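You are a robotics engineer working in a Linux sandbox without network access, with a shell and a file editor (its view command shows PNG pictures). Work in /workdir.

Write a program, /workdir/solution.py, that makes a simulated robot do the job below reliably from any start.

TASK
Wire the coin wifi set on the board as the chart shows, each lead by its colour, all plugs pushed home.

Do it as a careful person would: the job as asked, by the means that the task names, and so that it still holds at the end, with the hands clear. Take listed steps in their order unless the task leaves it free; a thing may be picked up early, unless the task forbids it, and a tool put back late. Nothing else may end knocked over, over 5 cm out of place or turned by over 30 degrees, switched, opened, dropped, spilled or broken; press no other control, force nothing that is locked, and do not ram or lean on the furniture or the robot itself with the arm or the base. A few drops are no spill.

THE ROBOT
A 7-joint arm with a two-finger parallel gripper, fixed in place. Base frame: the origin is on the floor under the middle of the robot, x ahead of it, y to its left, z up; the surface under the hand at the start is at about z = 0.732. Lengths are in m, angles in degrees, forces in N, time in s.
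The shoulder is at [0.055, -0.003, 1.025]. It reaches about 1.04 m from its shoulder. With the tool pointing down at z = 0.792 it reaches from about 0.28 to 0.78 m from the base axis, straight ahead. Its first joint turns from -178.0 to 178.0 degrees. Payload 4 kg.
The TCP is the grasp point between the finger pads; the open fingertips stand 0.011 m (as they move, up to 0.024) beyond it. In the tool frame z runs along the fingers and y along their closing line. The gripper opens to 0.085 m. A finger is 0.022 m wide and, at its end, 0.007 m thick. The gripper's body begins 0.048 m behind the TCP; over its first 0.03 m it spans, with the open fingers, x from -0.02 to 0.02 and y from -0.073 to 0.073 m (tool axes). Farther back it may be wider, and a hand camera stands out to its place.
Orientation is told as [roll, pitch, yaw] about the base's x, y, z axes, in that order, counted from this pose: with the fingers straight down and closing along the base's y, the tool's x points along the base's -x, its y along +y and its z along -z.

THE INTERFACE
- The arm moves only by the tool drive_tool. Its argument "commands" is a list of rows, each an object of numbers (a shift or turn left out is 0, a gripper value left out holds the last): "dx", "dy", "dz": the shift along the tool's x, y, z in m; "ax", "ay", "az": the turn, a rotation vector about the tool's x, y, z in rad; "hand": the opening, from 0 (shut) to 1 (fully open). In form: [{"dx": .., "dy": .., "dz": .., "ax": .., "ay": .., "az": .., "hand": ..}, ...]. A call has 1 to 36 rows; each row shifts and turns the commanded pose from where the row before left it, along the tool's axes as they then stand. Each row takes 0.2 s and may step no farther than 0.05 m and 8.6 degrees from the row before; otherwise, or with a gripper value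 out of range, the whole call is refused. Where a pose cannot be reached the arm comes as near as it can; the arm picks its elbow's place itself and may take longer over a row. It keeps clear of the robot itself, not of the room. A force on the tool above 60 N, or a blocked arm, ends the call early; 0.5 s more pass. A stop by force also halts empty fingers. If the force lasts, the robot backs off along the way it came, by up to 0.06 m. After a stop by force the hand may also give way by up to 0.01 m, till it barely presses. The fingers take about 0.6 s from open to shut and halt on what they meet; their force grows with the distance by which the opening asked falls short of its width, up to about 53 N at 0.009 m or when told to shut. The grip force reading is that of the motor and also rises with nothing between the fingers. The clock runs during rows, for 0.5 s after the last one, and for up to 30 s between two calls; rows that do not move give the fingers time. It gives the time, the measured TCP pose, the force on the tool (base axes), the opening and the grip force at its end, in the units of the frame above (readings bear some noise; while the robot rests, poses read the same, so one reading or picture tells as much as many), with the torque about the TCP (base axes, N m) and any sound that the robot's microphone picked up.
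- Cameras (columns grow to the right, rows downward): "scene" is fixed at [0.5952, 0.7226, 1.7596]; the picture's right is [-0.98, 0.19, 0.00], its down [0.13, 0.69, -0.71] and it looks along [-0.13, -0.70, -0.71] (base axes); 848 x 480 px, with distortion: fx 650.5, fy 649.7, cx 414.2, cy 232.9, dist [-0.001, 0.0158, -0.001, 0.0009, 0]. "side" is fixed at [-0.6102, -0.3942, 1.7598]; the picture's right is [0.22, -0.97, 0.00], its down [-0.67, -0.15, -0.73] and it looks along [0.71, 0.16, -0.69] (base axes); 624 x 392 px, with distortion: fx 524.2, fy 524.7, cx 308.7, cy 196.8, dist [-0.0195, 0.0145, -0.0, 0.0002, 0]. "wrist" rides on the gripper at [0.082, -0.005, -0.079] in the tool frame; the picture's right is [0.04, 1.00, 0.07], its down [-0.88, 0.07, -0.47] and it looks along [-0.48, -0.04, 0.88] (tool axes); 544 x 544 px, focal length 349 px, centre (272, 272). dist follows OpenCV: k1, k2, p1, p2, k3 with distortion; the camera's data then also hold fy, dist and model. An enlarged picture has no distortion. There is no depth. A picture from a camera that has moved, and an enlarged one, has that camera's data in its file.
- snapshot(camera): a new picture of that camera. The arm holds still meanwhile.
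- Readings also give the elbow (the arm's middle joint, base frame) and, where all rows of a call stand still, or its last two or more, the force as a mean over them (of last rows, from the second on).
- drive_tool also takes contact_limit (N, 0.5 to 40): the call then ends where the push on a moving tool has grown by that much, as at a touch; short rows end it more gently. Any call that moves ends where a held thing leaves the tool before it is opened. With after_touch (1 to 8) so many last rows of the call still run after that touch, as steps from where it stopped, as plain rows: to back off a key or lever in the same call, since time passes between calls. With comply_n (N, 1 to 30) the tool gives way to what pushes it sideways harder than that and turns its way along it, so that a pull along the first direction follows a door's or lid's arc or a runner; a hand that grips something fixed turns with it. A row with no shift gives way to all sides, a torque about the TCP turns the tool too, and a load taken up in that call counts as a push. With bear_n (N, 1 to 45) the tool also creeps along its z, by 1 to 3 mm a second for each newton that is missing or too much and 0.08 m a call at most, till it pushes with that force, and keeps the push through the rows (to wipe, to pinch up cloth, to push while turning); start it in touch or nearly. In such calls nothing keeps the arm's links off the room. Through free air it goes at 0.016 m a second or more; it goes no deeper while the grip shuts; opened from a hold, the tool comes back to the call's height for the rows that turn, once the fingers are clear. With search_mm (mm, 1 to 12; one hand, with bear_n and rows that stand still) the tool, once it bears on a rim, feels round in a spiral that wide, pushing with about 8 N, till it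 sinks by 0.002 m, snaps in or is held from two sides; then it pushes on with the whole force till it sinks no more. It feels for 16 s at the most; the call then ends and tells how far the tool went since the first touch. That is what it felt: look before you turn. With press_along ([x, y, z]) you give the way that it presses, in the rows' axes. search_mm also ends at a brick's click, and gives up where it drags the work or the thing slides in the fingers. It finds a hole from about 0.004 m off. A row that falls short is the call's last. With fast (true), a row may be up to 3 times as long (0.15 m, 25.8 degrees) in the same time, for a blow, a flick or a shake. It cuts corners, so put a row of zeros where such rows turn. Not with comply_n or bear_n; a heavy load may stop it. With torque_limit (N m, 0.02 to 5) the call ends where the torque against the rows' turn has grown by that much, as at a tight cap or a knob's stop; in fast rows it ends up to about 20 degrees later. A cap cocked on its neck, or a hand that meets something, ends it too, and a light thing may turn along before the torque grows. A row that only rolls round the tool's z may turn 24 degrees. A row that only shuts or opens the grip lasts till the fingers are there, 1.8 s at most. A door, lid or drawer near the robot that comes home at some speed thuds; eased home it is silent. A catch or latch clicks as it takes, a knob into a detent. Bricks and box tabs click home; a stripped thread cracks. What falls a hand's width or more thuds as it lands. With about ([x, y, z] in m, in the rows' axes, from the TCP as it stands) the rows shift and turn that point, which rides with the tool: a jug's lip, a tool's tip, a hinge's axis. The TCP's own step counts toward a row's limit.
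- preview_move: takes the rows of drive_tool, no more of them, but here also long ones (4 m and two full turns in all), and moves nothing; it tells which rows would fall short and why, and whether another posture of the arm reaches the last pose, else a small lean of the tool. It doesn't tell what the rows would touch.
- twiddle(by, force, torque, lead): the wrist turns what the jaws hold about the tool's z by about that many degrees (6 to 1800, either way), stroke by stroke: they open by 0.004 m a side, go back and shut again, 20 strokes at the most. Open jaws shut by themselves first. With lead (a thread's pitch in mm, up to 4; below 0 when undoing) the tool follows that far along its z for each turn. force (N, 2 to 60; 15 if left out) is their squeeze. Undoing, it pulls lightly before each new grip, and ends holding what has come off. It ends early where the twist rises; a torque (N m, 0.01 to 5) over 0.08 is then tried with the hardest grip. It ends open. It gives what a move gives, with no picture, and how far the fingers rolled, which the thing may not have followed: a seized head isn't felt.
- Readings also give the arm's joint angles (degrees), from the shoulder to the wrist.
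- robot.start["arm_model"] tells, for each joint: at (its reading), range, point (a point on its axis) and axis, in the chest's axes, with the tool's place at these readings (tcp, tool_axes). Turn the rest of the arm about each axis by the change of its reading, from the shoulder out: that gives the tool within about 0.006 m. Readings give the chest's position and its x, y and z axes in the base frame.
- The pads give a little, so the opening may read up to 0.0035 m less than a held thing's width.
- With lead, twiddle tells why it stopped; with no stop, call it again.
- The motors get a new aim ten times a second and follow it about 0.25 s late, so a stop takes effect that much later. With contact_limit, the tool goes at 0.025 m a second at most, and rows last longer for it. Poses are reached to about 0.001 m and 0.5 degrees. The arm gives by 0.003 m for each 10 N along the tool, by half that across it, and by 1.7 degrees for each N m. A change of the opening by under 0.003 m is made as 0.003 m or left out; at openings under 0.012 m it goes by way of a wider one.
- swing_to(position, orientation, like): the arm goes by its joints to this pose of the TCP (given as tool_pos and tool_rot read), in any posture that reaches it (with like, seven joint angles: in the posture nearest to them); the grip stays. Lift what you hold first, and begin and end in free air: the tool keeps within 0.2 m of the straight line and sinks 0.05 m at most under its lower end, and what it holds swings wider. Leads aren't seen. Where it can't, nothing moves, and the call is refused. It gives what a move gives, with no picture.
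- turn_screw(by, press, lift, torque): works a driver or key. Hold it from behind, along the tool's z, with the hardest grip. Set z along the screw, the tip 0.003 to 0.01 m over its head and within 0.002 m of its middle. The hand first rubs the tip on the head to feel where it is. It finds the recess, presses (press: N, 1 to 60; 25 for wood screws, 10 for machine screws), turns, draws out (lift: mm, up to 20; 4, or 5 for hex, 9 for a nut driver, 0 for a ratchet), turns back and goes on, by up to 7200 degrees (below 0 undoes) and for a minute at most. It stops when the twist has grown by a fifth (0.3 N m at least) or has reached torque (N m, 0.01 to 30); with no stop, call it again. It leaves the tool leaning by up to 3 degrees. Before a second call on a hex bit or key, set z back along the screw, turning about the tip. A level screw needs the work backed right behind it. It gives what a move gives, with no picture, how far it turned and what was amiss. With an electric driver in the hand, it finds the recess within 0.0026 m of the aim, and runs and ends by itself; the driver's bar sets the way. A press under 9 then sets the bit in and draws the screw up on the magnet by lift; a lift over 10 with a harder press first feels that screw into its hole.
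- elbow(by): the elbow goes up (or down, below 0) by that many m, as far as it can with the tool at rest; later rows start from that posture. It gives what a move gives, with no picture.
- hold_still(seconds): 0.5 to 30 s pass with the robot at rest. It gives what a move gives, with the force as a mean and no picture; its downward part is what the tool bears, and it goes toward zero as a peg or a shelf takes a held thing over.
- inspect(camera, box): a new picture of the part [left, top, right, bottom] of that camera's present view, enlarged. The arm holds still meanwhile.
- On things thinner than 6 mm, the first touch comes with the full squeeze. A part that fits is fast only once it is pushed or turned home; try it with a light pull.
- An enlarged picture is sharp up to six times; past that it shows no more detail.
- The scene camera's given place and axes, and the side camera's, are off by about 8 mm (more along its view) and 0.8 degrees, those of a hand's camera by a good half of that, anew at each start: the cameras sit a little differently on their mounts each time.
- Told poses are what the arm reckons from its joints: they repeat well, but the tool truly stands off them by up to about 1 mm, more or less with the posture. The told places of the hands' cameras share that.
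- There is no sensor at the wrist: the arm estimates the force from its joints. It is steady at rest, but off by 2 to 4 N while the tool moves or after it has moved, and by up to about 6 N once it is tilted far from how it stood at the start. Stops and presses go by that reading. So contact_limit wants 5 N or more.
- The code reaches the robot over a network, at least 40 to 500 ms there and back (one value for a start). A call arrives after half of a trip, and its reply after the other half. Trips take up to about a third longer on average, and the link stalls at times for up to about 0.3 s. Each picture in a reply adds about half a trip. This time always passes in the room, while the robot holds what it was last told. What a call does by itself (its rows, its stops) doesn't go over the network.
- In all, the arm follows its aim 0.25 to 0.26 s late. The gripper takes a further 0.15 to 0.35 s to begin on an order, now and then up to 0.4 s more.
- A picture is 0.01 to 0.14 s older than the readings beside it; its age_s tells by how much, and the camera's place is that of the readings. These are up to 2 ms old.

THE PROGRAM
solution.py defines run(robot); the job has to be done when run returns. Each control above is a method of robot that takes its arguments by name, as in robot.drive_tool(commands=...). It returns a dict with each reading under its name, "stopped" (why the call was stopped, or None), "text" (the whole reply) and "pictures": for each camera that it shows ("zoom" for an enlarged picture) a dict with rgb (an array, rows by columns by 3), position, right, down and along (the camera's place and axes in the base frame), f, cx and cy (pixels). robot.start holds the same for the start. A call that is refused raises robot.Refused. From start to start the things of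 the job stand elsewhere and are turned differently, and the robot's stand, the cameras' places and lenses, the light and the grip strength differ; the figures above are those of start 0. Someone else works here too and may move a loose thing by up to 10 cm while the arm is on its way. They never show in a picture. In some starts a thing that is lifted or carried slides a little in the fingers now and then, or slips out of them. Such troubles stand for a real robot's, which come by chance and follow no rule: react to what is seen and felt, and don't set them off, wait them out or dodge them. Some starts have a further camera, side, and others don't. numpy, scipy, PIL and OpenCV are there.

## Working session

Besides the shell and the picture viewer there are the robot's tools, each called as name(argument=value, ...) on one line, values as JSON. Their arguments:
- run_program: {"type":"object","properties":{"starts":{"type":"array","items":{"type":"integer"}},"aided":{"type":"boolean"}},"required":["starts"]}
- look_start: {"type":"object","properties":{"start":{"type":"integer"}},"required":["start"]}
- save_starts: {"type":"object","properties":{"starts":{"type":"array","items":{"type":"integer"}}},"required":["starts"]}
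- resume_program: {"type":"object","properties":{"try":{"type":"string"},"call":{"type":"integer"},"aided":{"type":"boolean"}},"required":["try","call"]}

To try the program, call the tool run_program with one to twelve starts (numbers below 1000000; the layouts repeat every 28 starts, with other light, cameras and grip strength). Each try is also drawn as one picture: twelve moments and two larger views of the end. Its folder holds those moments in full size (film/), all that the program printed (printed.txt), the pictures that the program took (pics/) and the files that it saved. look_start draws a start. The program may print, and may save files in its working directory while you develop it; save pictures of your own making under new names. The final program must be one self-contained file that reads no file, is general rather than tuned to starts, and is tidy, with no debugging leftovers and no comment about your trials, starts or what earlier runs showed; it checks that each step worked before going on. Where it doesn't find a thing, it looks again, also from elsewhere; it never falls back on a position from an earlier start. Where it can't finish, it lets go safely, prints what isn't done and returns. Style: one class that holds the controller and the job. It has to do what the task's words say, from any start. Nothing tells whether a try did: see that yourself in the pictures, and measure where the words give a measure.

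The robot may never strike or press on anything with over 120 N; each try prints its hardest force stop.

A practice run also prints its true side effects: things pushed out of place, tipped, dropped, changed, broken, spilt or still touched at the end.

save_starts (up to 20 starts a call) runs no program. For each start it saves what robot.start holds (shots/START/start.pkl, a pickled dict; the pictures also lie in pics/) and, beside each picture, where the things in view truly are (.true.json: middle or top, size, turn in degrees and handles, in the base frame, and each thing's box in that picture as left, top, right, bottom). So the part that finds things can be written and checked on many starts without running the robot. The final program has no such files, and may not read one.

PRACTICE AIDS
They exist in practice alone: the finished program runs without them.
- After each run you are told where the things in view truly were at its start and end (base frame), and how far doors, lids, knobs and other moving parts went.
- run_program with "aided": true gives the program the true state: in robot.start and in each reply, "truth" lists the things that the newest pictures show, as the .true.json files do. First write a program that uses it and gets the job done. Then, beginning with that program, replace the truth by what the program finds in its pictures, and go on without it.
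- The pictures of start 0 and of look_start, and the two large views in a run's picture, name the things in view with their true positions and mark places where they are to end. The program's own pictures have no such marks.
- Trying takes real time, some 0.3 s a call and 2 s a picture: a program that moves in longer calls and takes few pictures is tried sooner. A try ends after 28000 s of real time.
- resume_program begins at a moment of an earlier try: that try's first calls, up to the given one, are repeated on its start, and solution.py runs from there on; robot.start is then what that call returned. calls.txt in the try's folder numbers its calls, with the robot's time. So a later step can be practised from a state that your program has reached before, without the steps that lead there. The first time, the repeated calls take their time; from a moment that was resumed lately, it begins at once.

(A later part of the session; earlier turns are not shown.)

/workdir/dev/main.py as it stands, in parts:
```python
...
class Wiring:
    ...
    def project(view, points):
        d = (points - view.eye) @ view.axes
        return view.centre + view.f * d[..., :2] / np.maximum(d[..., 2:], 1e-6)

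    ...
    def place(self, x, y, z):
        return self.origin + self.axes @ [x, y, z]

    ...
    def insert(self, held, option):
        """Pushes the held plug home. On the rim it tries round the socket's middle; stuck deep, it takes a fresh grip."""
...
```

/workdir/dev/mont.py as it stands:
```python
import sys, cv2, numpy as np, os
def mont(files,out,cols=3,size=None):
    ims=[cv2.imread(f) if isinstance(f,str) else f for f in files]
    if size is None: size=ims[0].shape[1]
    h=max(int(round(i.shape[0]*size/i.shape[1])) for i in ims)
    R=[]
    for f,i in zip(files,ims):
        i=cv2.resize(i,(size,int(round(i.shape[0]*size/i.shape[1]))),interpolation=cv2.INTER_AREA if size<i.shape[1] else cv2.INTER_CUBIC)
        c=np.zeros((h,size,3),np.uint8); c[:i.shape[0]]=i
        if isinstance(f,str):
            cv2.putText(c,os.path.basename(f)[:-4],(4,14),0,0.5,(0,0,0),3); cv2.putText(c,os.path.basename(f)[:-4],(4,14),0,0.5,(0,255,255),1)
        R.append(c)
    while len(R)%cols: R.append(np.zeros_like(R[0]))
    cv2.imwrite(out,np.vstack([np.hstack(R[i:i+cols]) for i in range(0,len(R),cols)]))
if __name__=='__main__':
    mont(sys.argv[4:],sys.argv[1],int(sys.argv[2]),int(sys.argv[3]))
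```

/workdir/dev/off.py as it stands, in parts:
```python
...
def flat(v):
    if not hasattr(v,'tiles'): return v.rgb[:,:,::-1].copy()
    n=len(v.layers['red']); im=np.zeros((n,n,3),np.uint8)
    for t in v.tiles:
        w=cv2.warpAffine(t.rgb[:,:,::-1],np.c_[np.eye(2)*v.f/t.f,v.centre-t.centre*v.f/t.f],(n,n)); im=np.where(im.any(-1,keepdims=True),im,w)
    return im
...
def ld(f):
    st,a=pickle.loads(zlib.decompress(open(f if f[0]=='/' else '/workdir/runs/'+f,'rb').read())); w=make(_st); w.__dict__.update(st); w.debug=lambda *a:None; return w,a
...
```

View /tmp/a.jpg

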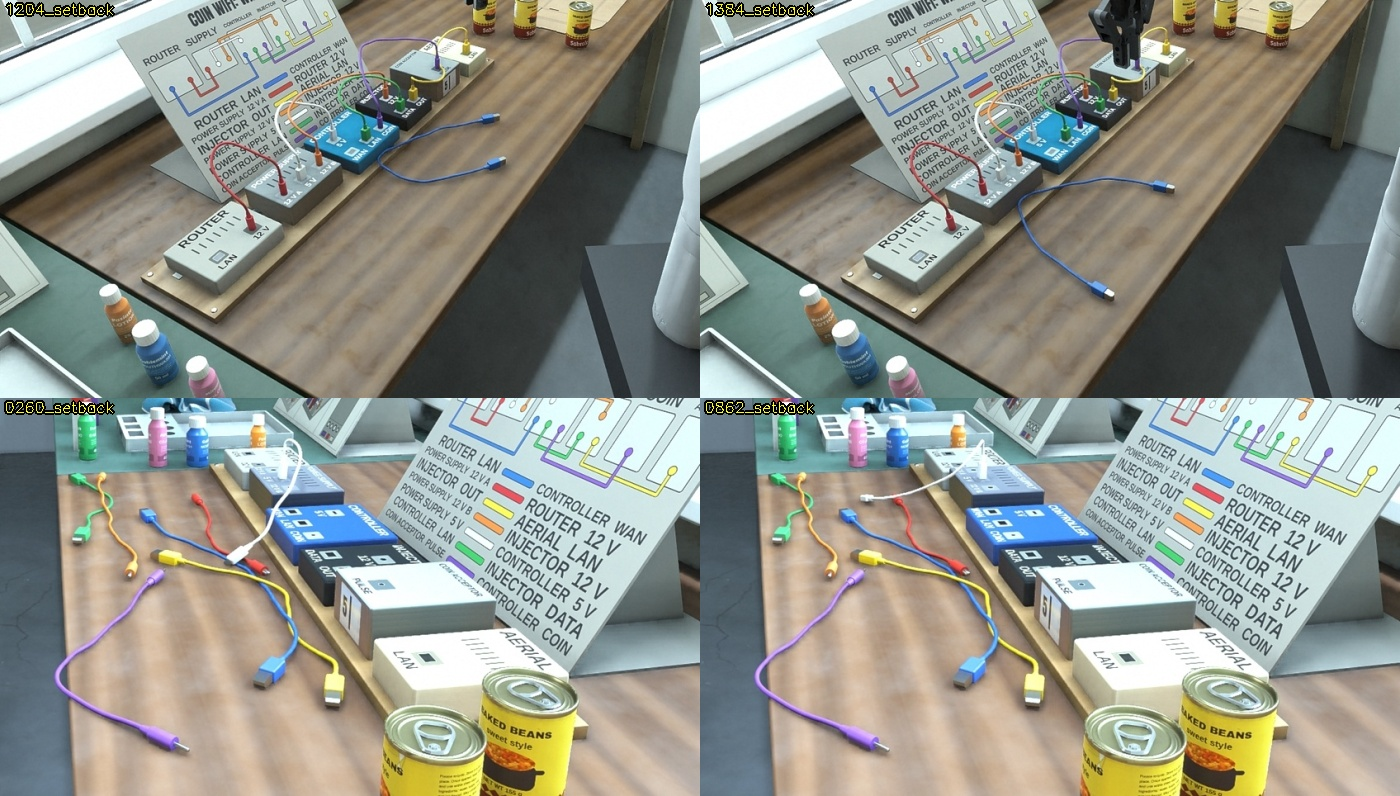

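```bash
cd /workdir
./lg 015_start3 125 365 170 | grep -v "SETB\|pre 0\|elbow"; ls runs/015_start3 | grep "measure.jpg" | sed -n 2,6p | tr '\n' ' '; f=$(ls runs/015_start3/*measure.jpg | sed -n 2,2p); cp $f /tmp/a.jpg
```

```text
136 survey 3 white usb-c [-10.9 -193.6 10.8] yaw -136 pitch -22 score 0.73 | white usb-c [-87.4 -8.4 83.9] yaw 66 pitch -74 score 0.56 | white usb-c [-59.6 -25.4 68.2] ya
145 measure white usb-c [-9.6 -191.6 11.2] yaw -134 pitch 7 roll 2 fit 0.24 
154 measure white usb-c [-86.7 -10.4 84 ] yaw 177 pitch -83 roll 6 fit 0.11 
163 measure white usb-c [-54.7 -28.1 62.4] yaw -21 pitch -36 roll -44 fit 0.19 
175 survey 3 white usb-c [-368.9 -53.6 12.7] yaw 142 pitch -47 score 0.70 | white usb-c [-80.5 -67.8 28.1] yaw -177 pitch 47 score 0.62 | white usb-c [-59.3 -23.1 57.9] y
184 measure white usb-c [-367.2 -56 17.6] yaw 107 pitch -55 roll 1 fit 0.15 
193 measure white usb-c [-84.7 -65 12 ] yaw -180 pitch 20 roll 65 fit 0.12 
202 measure white usb-c [-54 -25.1 59.8] yaw -4 pitch -48 roll -0 fit 0.17 
214 survey 3 white usb-c [-61.7 -30.5 48.2] yaw -60 pitch -71 score 0.54 | white usb-c [-83.9 -10.5 85.1] yaw 141 pitch 33 score 0.52 | white usb-c [-114.5 -0.5 95.7] yaw
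223 measure white usb-c [-57.6 -31.3 49.5] yaw -39 pitch -69 roll 21 fit 0.20 
232 measure white usb-c [-115.2 2.9 93.4] yaw 70 pitch -64 roll 24 fit 0.15 
241 measure white usb-c [-86.1 -8.1 88.1] yaw 136 pitch 39 roll -22 fit 0.15 
257 pinch cost 0.3 w 0.0 [-279.8 -149 152.7] span 0.215 goal [-194.5 -148 3.9] -112 1.9
273 survey 3 white usb-c [-368.7 -51.5 12.6] yaw 140 pitch -48 score 0.75 | white usb-c [-78.7 -68.9 29.7] yaw 113 pitch -66 score 0.55 | white usb-c [-83.4 -11.6 85.7] y
282 measure white usb-c [-367.1 -55.7 17.6] yaw 106 pitch -52 roll 1 fit 0.17 
291 measure white usb-c [-78 -69.6 29.5] yaw 118 pitch -67 roll 11 fit 0.07 
300 measure white usb-c [-85.8 -9.3 84.9] yaw 140 pitch 30 roll 53 fit 0.16 
312 survey 3 white usb-c [-62.1 -30.6 50.2] yaw -51 pitch -65 score 0.53 | white usb-c [-83.3 -11.2 85.7] yaw 141 pitch 32 score 0.52 | white usb-c [-18.6 -60.2 31.3] yaw
321 measure white usb-c [-14.9 -58.5 32.8] yaw 8 pitch -47 roll 5 fit 0.14 
330 measure white usb-c [-57.8 -32.1 50.1] yaw -44 pitch -64 roll 26 fit 0.22 
339 measure white usb-c [-86.1 -8.1 89.4] yaw 136 pitch 39 roll -21 fit 0.15 
358 pinch cost 0.4 w 0.0 [-259.1 -148.1 163.9] span 0.208 goal [-194.5 -148 3.9] -112 1.9
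0145_measure.jpg 0154_measure.jpg 0163_measure.jpg 0184_measure.jpg 0193_measure.jpg 
```

```bash
cd /workdir && tail -25 dev/off.py; python3 - <<'E'
import sys; sys.path.insert(0,'/workdir/dev')
from off import *
s,(V,L,P)=ld('015_start3/0136_survey.pkz')
ims=[];ms=[]
for v in V:
    u=s.project(v,s.place(-0.04,-0.09,0.02)).astype(int); u=np.clip(u,200,670)
    f=flat(v); m=cv2.cvtColor(v.layers['white'],cv2.COLOR_GRAY2BGR)
    c=lambda im:cv2.resize(im[u[1]-160:u[1]+160,u[0]-200:u[0]+200],None,fx=1.2,fy=1.2)
    ims.append(c(f)); ms.append(c(m))
cv2.imwrite('/tmp/a.jpg',np.vstack([np.hstack(ims),np.hstack(ms)]))
E
```

```text
            q=(w.scale*part@p.axes.T)@A; cv2.polylines(im,[cv2.convexHull((c0+q[:,[0,k]]*[1,-1]*n/2/r).astype(np.int32))],True,(0,0,0),1)
        ims.append(im)
    return np.vstack(ims)
import json
def pic(w,run,n):
    f=glob.glob(f'/workdir/runs/{run}/pics/{n:03d}_*.png')[0]; j=json.load(open(f[:-3]+'json')); j={k:np.array(v) if isinstance(v,list) else v for k,v in j.items()}
    j['rgb']=cv2.imread(f)[:,:,::-1].copy(); return w.view(j,w.mount)
def ortho(w,V,x=(-0.42,0.5),y=(-0.32,0.08),px=0.0012,z=0.003):
    xs=np.arange(*x,px); ys=np.arange(y[1],y[0],-px)
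    P=w.origin+xs[None,:,None]*w.axes[:,0]+ys[:,None,None]*w.axes[:,1]+z*Z
    out=np.zeros(P.shape,np.uint8); best=np.full(P.shape[:2],9.)
    for v in V:
        for t in getattr(v,'tiles',[v]):
            c,ins=w.sample(t.rgb,w.project(t,P)); h=w.sample(w.outline(t,w.hand_boxes(t.width)[:9],t.p,t.R).astype(np.uint8),w.project(t,P))[0]
            d=np.linalg.norm((P-t.eye)[...,:2],axis=-1); m=ins&(h==0)&(d<best); out[m]=c[m][:,::-1]; best[m]=d[m]
    return out
_lab={}
def labels(w,run):
    if run not in _lab:
        ns=sorted(int(os.path.basename(f).split('_')[0]) for f in glob.glob(f'/workdir/runs/{run}/pics/0[0-6]?_zoom.png'))[:18]
        V=[pic(w,run,n) for n in ns]; names=list(DEVICES)
        close={names[2*k+j]:V[6*k+j:6*k+6:2] for k in range(3) for j in range(2)}
        _lab[run]=np.vstack([w.lettering(n,close[n]) for n in names[1:4]])
    w.labels=_lab[run]
def repaint(w,V): return [w.join([w.paint(t) for t in v.tiles]) if hasattr(v,'tiles') else w.paint(v) for v in V]
```

View /tmp/a.jpg

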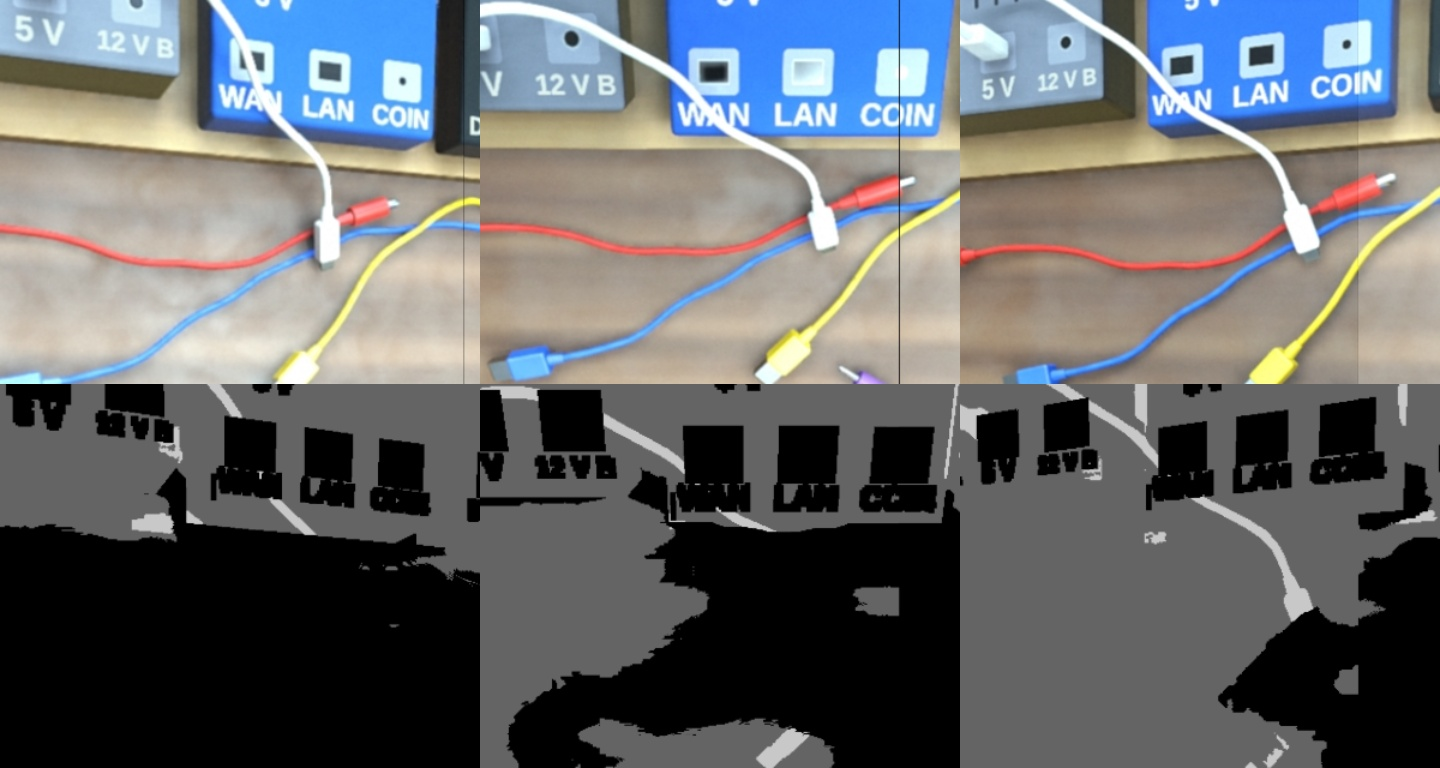

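```bash
cd /workdir && wc -l parts/*.py dev/*.py && cat parts/p0_head.py parts/p1_motion.py
```

```text
   116 parts/p0_head.py
   124 parts/p1_motion.py
    53 parts/p2_camera.py
   184 parts/p3_board.py
   297 parts/p4_leads.py
   323 parts/p5_plan.py
   321 parts/p6_job.py
    39 dev/ba0.py
    75 dev/base.py
    47 dev/boards.py
    34 dev/e1.py
    36 dev/e2.py
    52 dev/e3.py
    43 dev/e3lib.py
    40 dev/e4.py
     5 dev/ed.py
    28 dev/grip.py
  1418 dev/main.py
    16 dev/mont.py
    12 dev/o_cal.py
    17 dev/o_chk.py
    13 dev/o_chk2.py
     6 dev/o_cl.py
    12 dev/o_fit.py
     5 dev/o_free.py
    18 dev/o_grip.py
    19 dev/o_hand.py
    22 dev/o_hov.py
    13 dev/o_hue.py
     6 dev/o_ini.py
     8 dev/o_mask.py
    16 dev/o_obs.py
    16 dev/o_plan.py
    17 dev/o_press.py
    13 dev/o_roll.py
     7 dev/o_sec.py
    18 dev/o_slip.py
    17 dev/o_spot.py
     6 dev/o_sv.py
    13 dev/o_tr.py
     9 dev/o_wh.py
    12 dev/o_why.py
    16 dev/o_yaw.py
    67 dev/off.py
    36 dev/ortho0.py
    25 dev/ortho1.py
    33 dev/t_collect.py
   107 dev/t_dev.py
    14 dev/t_res.py
    33 dev/x1.py
    39 dev/x2.py
     5 dev/x3.py
  3921 total
"""Wires the coin wifi set: seven leads, fourteen plugs, each pushed home in its socket."""
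import contextlib
import itertools
from types import SimpleNamespace as Record

import cv2
import numpy as np
from scipy.optimize import least_squares, minimize
from scipy.spatial import cKDTree
from scipy.spatial.transform import Rotation

MM = 1e-3
X, Y, Z = np.eye(3)
TOOL_DOWN = np.diag([-1.0, 1.0, -1.0])

# The board's frame: x from the router to the aerial, y away from the robot, z up from the table.
# Devices (mm): middle along x, width, depth, height of the top.
DEVICES = {
    "router": (-284.7, 126.0, 101.5, 42.5),
    "supply": (-142.0, 121.0, 91.5, 52.0),
    "controller": (0.0, 121.0, 116.0, 39.7),
    "injector": (123.0, 86.5, 116.0, 39.7),
    "coin": (232.1, 86.5, 111.0, 61.5),
    "aerial": (337.9, 76.5, 120.5, 46.0),
}
# Sockets (mm from the middle of their device) and the kind of plug that each takes.
SOCKETS = {
    "router LAN": (-29.6, -22.0, "rj45"),
    "router 12V": (34.4, -22.0, "barrel"),
    "supply 12VA": (-41.4, -18.0, "barrel"),
    "supply 5V": (0.0, -18.0, "usb-a"),
    "supply 12VB": (41.4, -18.0, "barrel"),
    "controller WAN": (-41.4, -31.7, "rj45"),
    "controller LAN": (0.0, -31.7, "rj45"),
    "controller COIN": (41.4, -31.7, "jack"),
    "controller 5V": (-29.6, 16.6, "usb-c"),
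    "injector DATA": (-21.7, -31.7, "rj45"),
    "injector OUT": (21.7, -31.7, "rj45"),
    "injector 12V": (0.0, 16.6, "barrel"),
    "coin PULSE": (0.0, -29.6, "jack"),
    "aerial LAN": (0.0, -33.6, "rj45"),
}
# The chart: the two sockets of each lead, in the order of work. Back rows and crowded sockets come first.
CHART = {
    "white": ("supply 5V", "controller 5V"),
    "orange": ("supply 12VB", "injector 12V"),
    "red": ("router 12V", "supply 12VA"),
    "green": ("controller LAN", "injector DATA"),
    "purple": ("controller COIN", "coin PULSE"),
    "yellow": ("injector OUT", "aerial LAN"),
    "blue": ("controller WAN", "router LAN"),
}
LENGTHS = {"white": 0.222, "orange": 0.33, "red": 0.222, "green": 0.222, "purple": 0.31, "yellow": 0.31, "blue": 0.407}
# The coloured leads: range of hue, least saturation, and the mix of red, green and blue in which each stands out.
HUES = {
    "orange": (12, 39, 0.3, (1, 0, -1)),
    "red": (-30, 12, 0.3, (1, -1, 0)),
    "green": (85, 175, 0.17, (-1, 1, 0)),
    "purple": (245, 315, 0.17, (0, -1, 1)),
    "yellow": (39, 80, 0.3, (0, 1, -1)),
    "blue": (185, 245, 0.42, (-1, 0, 1)),
}
# Plugs (mm): width, thickness and edge radius of the body, then width, thickness and length of the tip.
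PLUGS = {
    "rj45": (15.0, 12.0, 2.0, 11.8, 8.2, 12.3),
    "barrel": (11.0, 11.0, 5.5, 5.5, 5.5, 9.5),
    "jack": (10.0, 10.0, 5.0, 3.5, 3.5, 13.5),
    "usb-a": (15.7, 8.7, 2.0, 12.0, 4.5, 8.5),
    "usb-c": (12.2, 7.8, 2.0, 8.3, 2.5, 6.2),
}
ROUND = ("barrel", "jack")
BODY, BOOT, CABLE = 22.5 * MM, 9 * MM, 3.8 * MM
BEZEL = (22.0, 19.0)
LINKS = (0.4208, 0.3143, 0.3095)
TABLE_HEIGHT, CLEAR = 0.732, 0.19
# Pulls (N) at which a cable counts as caught: on the empty hand, and when a lead is carried.
SNAG, TUG = 8, 11
# Where a plug is tried round its socket's middle (mm along and across the hand).
PECKS = ((0, 0), (1.4, 0), (-1.4, 0), (0, 1.3), (0, -1.3), (0, 0), (2.8, 0), (-2.8, 0), (1.4, 1.3), (-1.4, -1.3))
# The arm's stiffness (N/m) downward and sideways.
FIRM, STIFF = 1900, 7000
Setback = RuntimeError


def unit(v):
    v = np.asarray(v, float)
    return v / np.maximum(np.linalg.norm(v, axis=-1, keepdims=True), 1e-12)


def spin(vector):
    return Rotation.from_rotvec(vector).as_matrix()


def turn(axis, degrees):
    return spin(np.multiply.outer(np.radians(degrees), axis))


def heading(v):
    return np.degrees(np.arctan2(v[1], v[0]))


class Wiring:
    """The controller and the job."""

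    def __init__(self, robot):
        self.robot = robot
        model = robot.start["arm_model"]
        self.shoulder = np.array(robot.start["chest position"]) + np.array(model["point"][0]) * [1, 1, 0]
        self.mount, self.sounds = np.zeros(6), ""
        self.read(robot.start)
        wrist = self.view(robot.start["pictures"]["wrist"])
        self.eye_offset = self.R.T @ (wrist.eye - self.p)
        self.eye_axes = self.R.T @ wrist.axes
        self.focal, self.frame_size = wrist.f, len(wrist.rgb)
        self.shapes = {kind: self.plug_parts(kind) for kind in PLUGS}
        self.seated, self.extents, self.tried, self.shunned = set(), {}, [], []

    # ------------------------------------------------------------------ moving

    def read(self, reply):
        self.reply = reply
        self.p = np.array(reply["tool_pos"])
        self.R = Rotation.from_euler("xyz", reply["tool_rot"], degrees=True).as_matrix() @ TOOL_DOWN
        self.joints = np.array(reply["joint angles"])
        self.force = np.array(reply["wrist_force"])
        self.width = reply["gripper_width"]
        self.sounds += reply.get("heard") or ""
        return reply

    def rows(self, poses, step=0.048, angle=8.5):
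        """Rows that lead from the present pose through the given ones."""
        rows, p0, R0 = [], self.p, self.R
        for p, R in poses:
            w = Rotation.from_matrix(R0.T @ R).as_rotvec()
            count = int(max(np.linalg.norm(p - p0) / step, np.degrees(np.linalg.norm(w)) / angle)) + 1
            for i in range(count):
                shift = (R0 @ spin(w * i / count)).T @ (p - p0)
                rows.append(dict(zip(("dx", "dy", "dz", "ax", "ay", "az"), (np.r_[shift, w] / count).tolist())))
            p0, R0 = p, R
        return rows

    def drive(self, rows, **options):
        """Runs the rows; tells whether they ran to their end."""
        for i in range(0, len(rows), 36):
            if self.read(self.robot.drive_tool(commands=rows[i:i + 36], **options))["stopped"]:
                return False
        return True

    def move(self, p, R=None, settle=0, step=0.045, **options):
        return self.drive(self.rows([(p, self.R if R is None else R)], step) + [{}] * settle, **options)

    def follow(self, poses, **options):
        """Drives through the poses, and raises the elbow whenever it has swung low."""
        rows = self.rows(poses)
        for i in range(0, len(rows), 12):
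            if not self.drive(rows[i:i + 12] + [{}, {}] * (i + 12 >= len(rows)), **options):
                return False
            if self.joints[1] > 70 and abs(self.joints[2]) > 40:
                with contextlib.suppress(self.robot.Refused):
                    self.read(self.robot.elbow(by=0.1))
        return True

    def postures(self, p, R):
        """Joint angles with the elbow up, for both ways of the wrist, and the wrist's distance."""
        upper, fore, hand = LINKS
        w = p - hand * R[..., 2] - self.shoulder
        reach = np.linalg.norm(w, axis=-1)
        q4 = np.arccos(np.clip((reach ** 2 - upper ** 2 - fore ** 2) / (2 * upper * fore), -1, 1))
        q1 = np.arctan2(w[..., 1], w[..., 0])
        q2 = np.arccos(w[..., 2] / reach) - np.arctan2(fore * np.sin(q4), upper + fore * np.cos(q4))
        M = turn(Y, -np.degrees(q2 + q4)) @ turn(Z, -np.degrees(q1)) @ R * [-1, -1, 1]
        ways = [np.stack([q1, q2, 0 * q1, q4, -np.arctan2(s * M[..., 1, 2], s * M[..., 0, 2]),
                          s * np.arccos(np.clip(M[..., 2, 2], -1, 1)),
                          -np.arctan2(s * M[..., 2, 1], -s * M[..., 2, 0])], -1) for s in (1, -1)]
        return np.degrees(ways), reach

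    def align(self, p, R):
        for _ in range(4):
            self.move(p, R, settle=1)
            if np.linalg.norm(self.p - p) < 0.45 * MM:
                break
        return np.linalg.norm(self.p - p) < 2 * MM and Rotation.from_matrix(self.R.T @ R).magnitude() < 0.03

    def grip(self, opening):
        self.drive([dict(hand=min(1.0, opening / 0.085)), {}, {}])

    def roll(self, p, R):
        """The tool's lean from straight down, and its roll: zero with the camera turned away from the base."""
        lean = unit(np.cross(R[:, 2], Z)) * np.arccos(np.clip(-R[2, 2], -1, 1))
        outward = spin(-lean) @ R[:, 0]
        return lean, (heading(outward) - heading(p - self.shoulder) + 180) % 360 - 180

    def upright(self, R, share=1.0):
        return spin(-share * self.roll(self.p, R)[0]) @ R

    def stop(self, p, R, near=0.0):
        """A pose with its roll, counted so that it lies near the given one."""
        roll = self.roll(p, R)[1]
        return p, R, roll + 360 * round((near - roll) / 360)

    def here(self):
        return self.stop(self.p, self.R, self.joints[4] + self.joints[6])

    def route(self, stops, step=0.04, angle=7.5):
        """Poses through the stops, between which lean and roll change evenly."""
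        marks = [np.r_[p, self.roll(p, R)[0], np.radians(roll + heading(p - self.shoulder) + 180)] for p, R, roll in stops]
        poses = []
        for a, b in zip(marks, marks[1:]):
            count = int(max(np.linalg.norm(b[:3] - a[:3]) / step, np.degrees(np.linalg.norm(b[3:] - a[3:])) / angle)) + 1
            poses += [(m[:3], spin(m[3:6]) @ spin(m[6] * Z) @ TOOL_DOWN) for m in np.linspace(a, b, count + 1)[1:]]
        return poses

    def reachable(self, poses):
        picked = [poses[i] for i in np.unique(np.linspace(0, len(poses) - 1, 34).round().astype(int))]
        try:
            return "would fall short" not in self.robot.preview_move(commands=self.rows(picked, 4, 180))
        except self.robot.Refused:
            return False

    def swing(self, p, R, roll):
        like = min(self.postures(p, R)[0], key=lambda q: abs(q[4]) + abs(q[4] + q[6] - roll))
        angles = Rotation.from_matrix(R @ TOOL_DOWN).as_euler("xyz", degrees=True)
        try:
            self.read(self.robot.swing_to(position=p.tolist(), orientation=angles.tolist(), like=like.tolist()))
        except self.robot.Refused:
            return False
        return True

    def travel(self, p, R, roll):
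        """Takes the empty hand through free air, and by the joints if the arm has wound itself up."""
        for _ in range(2):
            poses = self.route([self.here(), (p, R, roll)])
            wound = abs(self.joints[2]) > 60 or abs(self.joints[4]) > 110 or not self.reachable(poses)
            if wound and min(self.p[2], p[2]) > TABLE_HEIGHT + 0.16 and self.swing(p, R, roll):
                poses = [(p, R)]
            if not self.follow(poses):
                raise Setback("the arm was stopped on its way")
            if np.linalg.norm(self.p - p) < 0.01 and Rotation.from_matrix(self.R.T @ R).magnitude() < 0.05:
                return True
        return False
```

```bash
cd /workdir && cat parts/p2_camera.py parts/p3_board.py
```

```text
    # ------------------------------------------------------------------ seeing

    def view(self, picture, mount=np.zeros(6)):
        axes = np.stack([picture["right"], picture["down"], picture["along"]], 1)
        return Record(rgb=picture["rgb"], f=picture["f"], centre=np.array([picture["cx"], picture["cy"]]) - 0.5,
                      eye=picture["position"] + axes @ mount[3:], axes=axes @ spin(mount[:3]),
                      p=self.p, R=self.R, width=self.width)

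    @staticmethod
    def project(view, points):
        d = (points - view.eye) @ view.axes
        return view.centre + view.f * d[..., :2] / np.maximum(d[..., 2:], 1e-6)

    @staticmethod
    def rays(view, pixels):
        d = (np.asarray(pixels, float) - view.centre) / view.f
        return unit(d @ view.axes[:, :2].T + view.axes[:, 2])

    @staticmethod
    def sample(image, pixels):
        """Values of the image at these pixels, and which of them lie inside it."""
        flat = pixels.reshape(-1, 2).astype(np.float32)
        padded = np.resize(flat, (len(flat) // 1024 + 1, min(1024, len(flat)), 2))
        values = cv2.remap(image, padded, None, cv2.INTER_LINEAR).reshape(-1, *image.shape[2:])[:len(flat)]
        inside = ((pixels >= 0) & (pixels <= np.array(image.shape[1::-1]) - 1)).all(-1)
        return values.reshape(pixels.shape[:-1] + image.shape[2:]), inside

    def picture(self, target=None, span=None):
        """A wrist picture: the whole view, or enlarged to so many metres round the target."""
        if target is None:
            return self.view(self.robot.snapshot(camera="wrist")["pictures"]["wrist"], self.mount)
        size = self.frame_size
        d = (target - self.p - self.R @ self.eye_offset) @ (self.R @ self.eye_axes)
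        half = int(np.clip(self.focal * span / d[2], size / 6, size) / 2)
        u, v = np.clip(size / 2 + self.focal * d[:2] / d[2], half, size - half).astype(int).tolist()
        reply = self.robot.inspect(camera="wrist", box=[u - half, v - half, u + half, v + half])
        return self.view(reply["pictures"]["zoom"], self.mount)

    def look(self, target, eye, roll=0.0):
        """Brings the wrist camera to the eye point, with the target in the part of its view that is free."""
        outward = unit((target - self.shoulder) * [1, 1, 0])
        for _ in range(12):
            along = unit(target - eye)
            right = unit(np.cross(along, turn(Z, roll) @ outward))
            R = np.stack([right, np.cross(along, right), along], 1) @ turn(X, -10.0) @ self.eye_axes.T
            R = Rotation.from_matrix(R).as_matrix()
            p = eye - R @ self.eye_offset
            (joints, _), reach = self.postures(p, R)
            if reach < 0.71 and joints[1] > -12 and joints[3] < 135 and joints[5] < 108:
                break
            eye = eye + outward * (0.015 if joints[1] <= -12 or joints[3] >= 135 else -0.015)
        return self.travel(*self.stop(p, R))

    # ------------------------------------------------------------------ the board

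    def outline_contrast(self, views, pose):
        """How well the edges of the six device tops show for the board at (x, y, heading, scale)."""
        along = np.linspace(-0.45, 0.45, 7)[:, None]
        points = np.array([[[x, 0, h] + (along * np.cross(out, Z) + out / 2) * [w, d, 0] * pose[3] + side * 4 * out
                            for x, w, d, h in DEVICES.values() for out in (X, -X, Y, -Y)] for side in (-1, 1)])
        points = [pose[0], pose[1], TABLE_HEIGHT] + points * MM @ turn(Z, pose[2]).T
        total = 0.0
        for view in views:
            colours, inside = self.sample(view.rgb, self.project(view, points))
            step = np.diff(np.log(colours + 15.0), axis=0)[0] * inside.all(0)[..., None]
            total += np.minimum(np.linalg.norm(step.mean(1), axis=-1), 0.9).sum()
        return total

    def spot_board(self, views):
        """The board's rough pose, from the blue controller and the row of boxes beside it."""
        grid = np.stack(np.meshgrid(np.arange(-0.4, 1, 0.004), np.arange(-1, 1, 0.004), TABLE_HEIGHT + 0.04), -1)[:, :, 0]
        poses = []
        for view in views:
            colours = self.sample(view.rgb, self.project(view, grid))[0].astype(float)
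            blueness = (colours[..., 2] - colours[..., 0]) / (colours.sum(-1) + 20)
            for level in (0.15, 0.24):
                mask = cv2.morphologyEx((blueness > level).astype(np.uint8), cv2.MORPH_CLOSE, np.ones((5, 5)))
                count, labels = cv2.connectedComponents(cv2.morphologyEx(mask, cv2.MORPH_OPEN, np.ones((5, 5))))
                for blob in (grid[labels == k] for k in range(1, count)):
                    x, y, _ = blob.mean(0)
                    new = all(np.hypot(x - pose[0], y - pose[1]) > 0.004 for pose in poses)
                    if new and 300 < len(blob) < 2500 and 0.4 < np.hypot(x, y) < 0.9:
                        poses += [np.array([x, y, np.degrees(np.arctan2(y, x)) + a, 1]) for a in range(-130, -49, 2)]
        poses.sort(key=lambda pose: -self.outline_contrast(views, pose))
        spread = np.vstack([np.zeros(4), np.diag([0.012, 0.012, 1.7, -0.02])])
        fits = [minimize(lambda q: -self.outline_contrast(views, q), pose, method="Nelder-Mead",
                         options=dict(initial_simplex=pose + spread, maxfev=150)) for pose in poses[:4]]
        if not fits:
            return False
        x, y, yaw, self.scale = min(fits, key=lambda fit: fit.fun).x
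        self.origin, self.axes = np.array([x, y, TABLE_HEIGHT]), turn(Z, yaw)
        return True

    def place(self, x, y, z):
        return self.origin + self.axes @ [x, y, z]

    def fit_mount(self, views):
        """Finds how the wrist camera truly sits, so that rays to the same feature meet, and corrects the views."""
        sift = cv2.SIFT_create(700, enable_precise_upscale=True)
        features = [sift.detectAndCompute(cv2.cvtColor(view.rgb, cv2.COLOR_RGB2GRAY), None) for view in views]
        index, sights = [], []
        for i, j in itertools.combinations(range(len(views)), 2):
            if 0.03 < np.linalg.norm(views[i].eye - views[j].eye) < 0.33 and min(len(features[k][0]) for k in (i, j)) > 2:
                for best, second in cv2.BFMatcher().knnMatch(features[i][1], features[j][1], k=2):
                    if best.distance < 0.7 * second.distance:
                        index.append((i, j))
                        sights.append([self.rays(views[k], features[k][0][n].pt) @ views[k].axes
                                       for k, n in ((i, best.queryIdx), (j, best.trainIdx))])
        index, sights = np.array(index), np.array(sights)
        axes, eyes = np.array([view.axes for view in views]), np.array([view.eye for view in views])

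        def meet(mount):
            rays = ((axes @ spin(mount[:3]))[index] @ sights[..., None])[..., 0]
            starts = (eyes + axes @ mount[3:])[index]
            normal, base = np.cross(rays[:, 0], rays[:, 1]), starts[:, 1] - starts[:, 0]
            depth = (np.cross(base, rays[:, 1]) * normal).sum(1) / (normal ** 2).sum(1)
            return (base * unit(normal)).sum(1) / MM, starts[:, 0, 2] + depth * rays[:, 0, 2]

        gap, height = meet(self.mount)
        keep = (abs(gap) < 15) & (abs(height - TABLE_HEIGHT - 0.05) < 0.1)
        index, sights = index[keep], sights[keep]
        for softness in (1.5, 0.25):
            self.mount = least_squares(lambda m: meet(m)[0], self.mount, loss="cauchy", f_scale=softness, x_scale=MM).x
        for view in views:
            view.eye, view.axes = view.eye + view.axes @ self.mount[3:], view.axes @ spin(self.mount[:3])

    def plan_view(self, view, middle, half, pitch):
        """The picture redrawn as seen from above on the level of a point, in the board's axes."""
        x, y = (np.arange(-round(h / pitch), round(h / pitch) + 1) * pitch for h in half)
        points = middle + x[None, :, None] * self.axes[:, 0] + y[:, None, None] * self.axes[:, 1]
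        return np.sqrt(self.sample(view.rgb, self.project(view, points))[0].astype(np.float32))

    @staticmethod
    def box_contrast(image, half_x, half_y, cap):
        """For every pixel, how sharply a box of this size round it stands out on all four sides."""
        total = 0
        for axis, reach, length in ((1, half_x, half_y), (0, half_y, half_x)):
            size = 2 * int(0.75 * length) + 1
            slope = cv2.blur(np.gradient(image, axis=axis), (1, size) if axis else (size, 1))
            edge = np.log1p(np.linalg.norm(slope, axis=-1) / cap)
            total = total + np.roll(edge, round(reach), axis) + np.roll(edge, -round(reach), axis)
        return total

    def top_level(self, name, views):
        """The height at which the pictures of a device's top agree."""
        x, w, d, h = np.array(DEVICES[name]) * MM

        def agreement(level):
            middle = np.r_[self.place(x, 0, 0)[:2], level]
            tops = [self.plan_view(view, middle, (w / 2 - 0.008, d / 2 - 0.008), 0.6 * MM).sum(-1) for view in views]
            return np.corrcoef([(top - cv2.GaussianBlur(top, (0, 0), 8)).ravel() for top in tops]).sum()

        level = TABLE_HEIGHT + h
        for span, step in ((0.02, 0.002), (0.0018, 0.0002)):
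            level = max(level + np.arange(-span, span + step / 2, step), key=agreement)
        return level

    def bezel_map(self, middle, views, reach, pitch):
        """How clearly a socket's frame shows at each place round this point."""
        image = np.mean([self.plan_view(view, middle, (0.013 + reach, 0.012 + reach), pitch) for view in views], 0)
        half = np.array(BEZEL) * MM * self.scale / pitch / 2
        score = self.box_contrast(cv2.GaussianBlur(image, (0, 0), 1.5), *half, 0.03)
        (row, column), n = np.array(score.shape) // 2, round(reach / pitch)
        return score[row - n:row + n + 1, column - n:column + n + 1]

    def fit_bezel(self, middle, views, reach):
        score = self.bezel_map(middle, views, reach, 0.2 * MM)
        _, peak, _, where = cv2.minMaxLoc(score)
        return middle + self.axes[:, :2] @ (np.array(where) - len(score) // 2) * 0.2 * MM, peak

    def fit_board(self, close):
        """Places the board and every socket from the enlarged pictures of each device."""
        tops = {name: self.top_level(name, views) for name, views in close.items()}
        owners = [socket.split()[0] for socket in SOCKETS]
        middles = np.array([[DEVICES[name][0], 0, 0] for name in owners]) * MM
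        offsets = np.array([[x, y, 0] for x, y, _ in SOCKETS.values()]) * MM

        def layout(change):
            """The sockets for a board that is shifted along x and y, turned and sized."""
            local = middles + change[..., None, 3:] * offsets
            local = local + change[..., None, 2:3] * np.cross(Z, local) + change[..., None, :3] * [1, 1, 0]
            return self.origin * [1, 1, 0] + local @ self.axes.T + np.outer([tops[name] for name in owners], Z)

        self.scale, steps = 0.975, np.arange(-0.015, 0.0151, 0.00125)
        rough = layout(np.array([0, 0, 0, self.scale]))
        maps = [self.bezel_map(point, close[name], 0.024, 0.6 * MM) for point, name in zip(rough, owners)]
        shifts, peaks = np.array(list(itertools.product(steps, steps, 2 * steps))), []
        for size in np.arange(0.93, 1.04, 0.02):
            changes = np.c_[shifts, np.full(len(shifts), size)]
            pixels = (layout(changes) - rough) @ self.axes[:, :2] / (0.6 * MM) + 40
            score = sum(self.sample(image, pixels[:, k])[0] for k, image in enumerate(maps))
            peaks.append((score.max(), changes[score.argmax()].tolist()))
        best = np.array(max(peaks)[1])
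        self.scale = best[3]
        found = np.array([self.fit_bezel(point, close[name], 2 * MM)[0] for point, name in zip(layout(best), owners)])
        best = least_squares(lambda q: (layout(q) - found).ravel() / MM, best, loss="soft_l1", f_scale=0.3).x
        agree = np.linalg.norm(found - layout(best), axis=1) < MM
        self.sockets = dict(zip(SOCKETS, np.where(agree[:, None], found, layout(best))))
        table = np.median([tops[name] - DEVICES[name][3] * MM * best[3] for name in DEVICES])
        self.origin, self.axes, self.scale = np.r_[self.place(*best[:3])[:2], table], self.axes @ spin(best[2] * Z), best[3]
        return agree.sum() >= 10

    def lettering(self, name, views):
        """The points of a device's top that bear pale print."""
        (x0, x1), (y0, y1), (_, top) = self.board_boxes()[list(DEVICES).index(name)]
        grid = np.array([self.place(x, y, top) for x in np.arange(x0, x1, MM) for y in np.arange(y0, y1, MM)])
        level = np.median([self.sample(view.rgb, self.project(view, grid))[0].min(-1) for view in views], 0)
        return grid[level > np.median(level) + 25]

    def find_board(self):
        """Finds the board, calibrates the wrist camera on it and measures the sockets."""
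        views = [self.view(picture) for picture in self.robot.start["pictures"].values()]
        self.drive([dict(hand=0.3)])
        for bearing in (None, -25, 15, -65):
            if bearing is None and self.spot_board(views):
                target = self.origin
            else:
                target = turn(Z, bearing or 0) @ [0.65, 0, TABLE_HEIGHT]
            self.look(target, target * [0.8, 0.8, 1] + 0.58 * Z)
            views.append(self.picture())
            if not self.spot_board(views):
                continue
            self.mount, wide, close = np.zeros(6), [], {name: [] for name in DEVICES}
            for k, pair in enumerate(zip(list(DEVICES)[::2], list(DEVICES)[1::2])):
                x = np.mean([DEVICES[name][0] for name in pair]) * MM
                for side, back in ((-1, 0.03), (0, 0.14), (1, 0.03)):
                    self.look(self.place(x, 0, 0.045), self.place(x + 0.11 * side, -back, 0.33), 30 * side * (-1) ** k)
                    wide.append(self.picture())
                    for name in pair:
                        close[name].append(self.picture(self.place(DEVICES[name][0] * MM, 0, 0.045), 0.17))
            self.fit_mount(wide + sum(close.values(), []))
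            if self.spot_board(wide) and self.fit_board(close):
                self.labels = np.vstack([self.lettering(name, close[name]) for name in ("supply", "controller", "injector")])
                return True
            views = wide[1::3]
        return False
```

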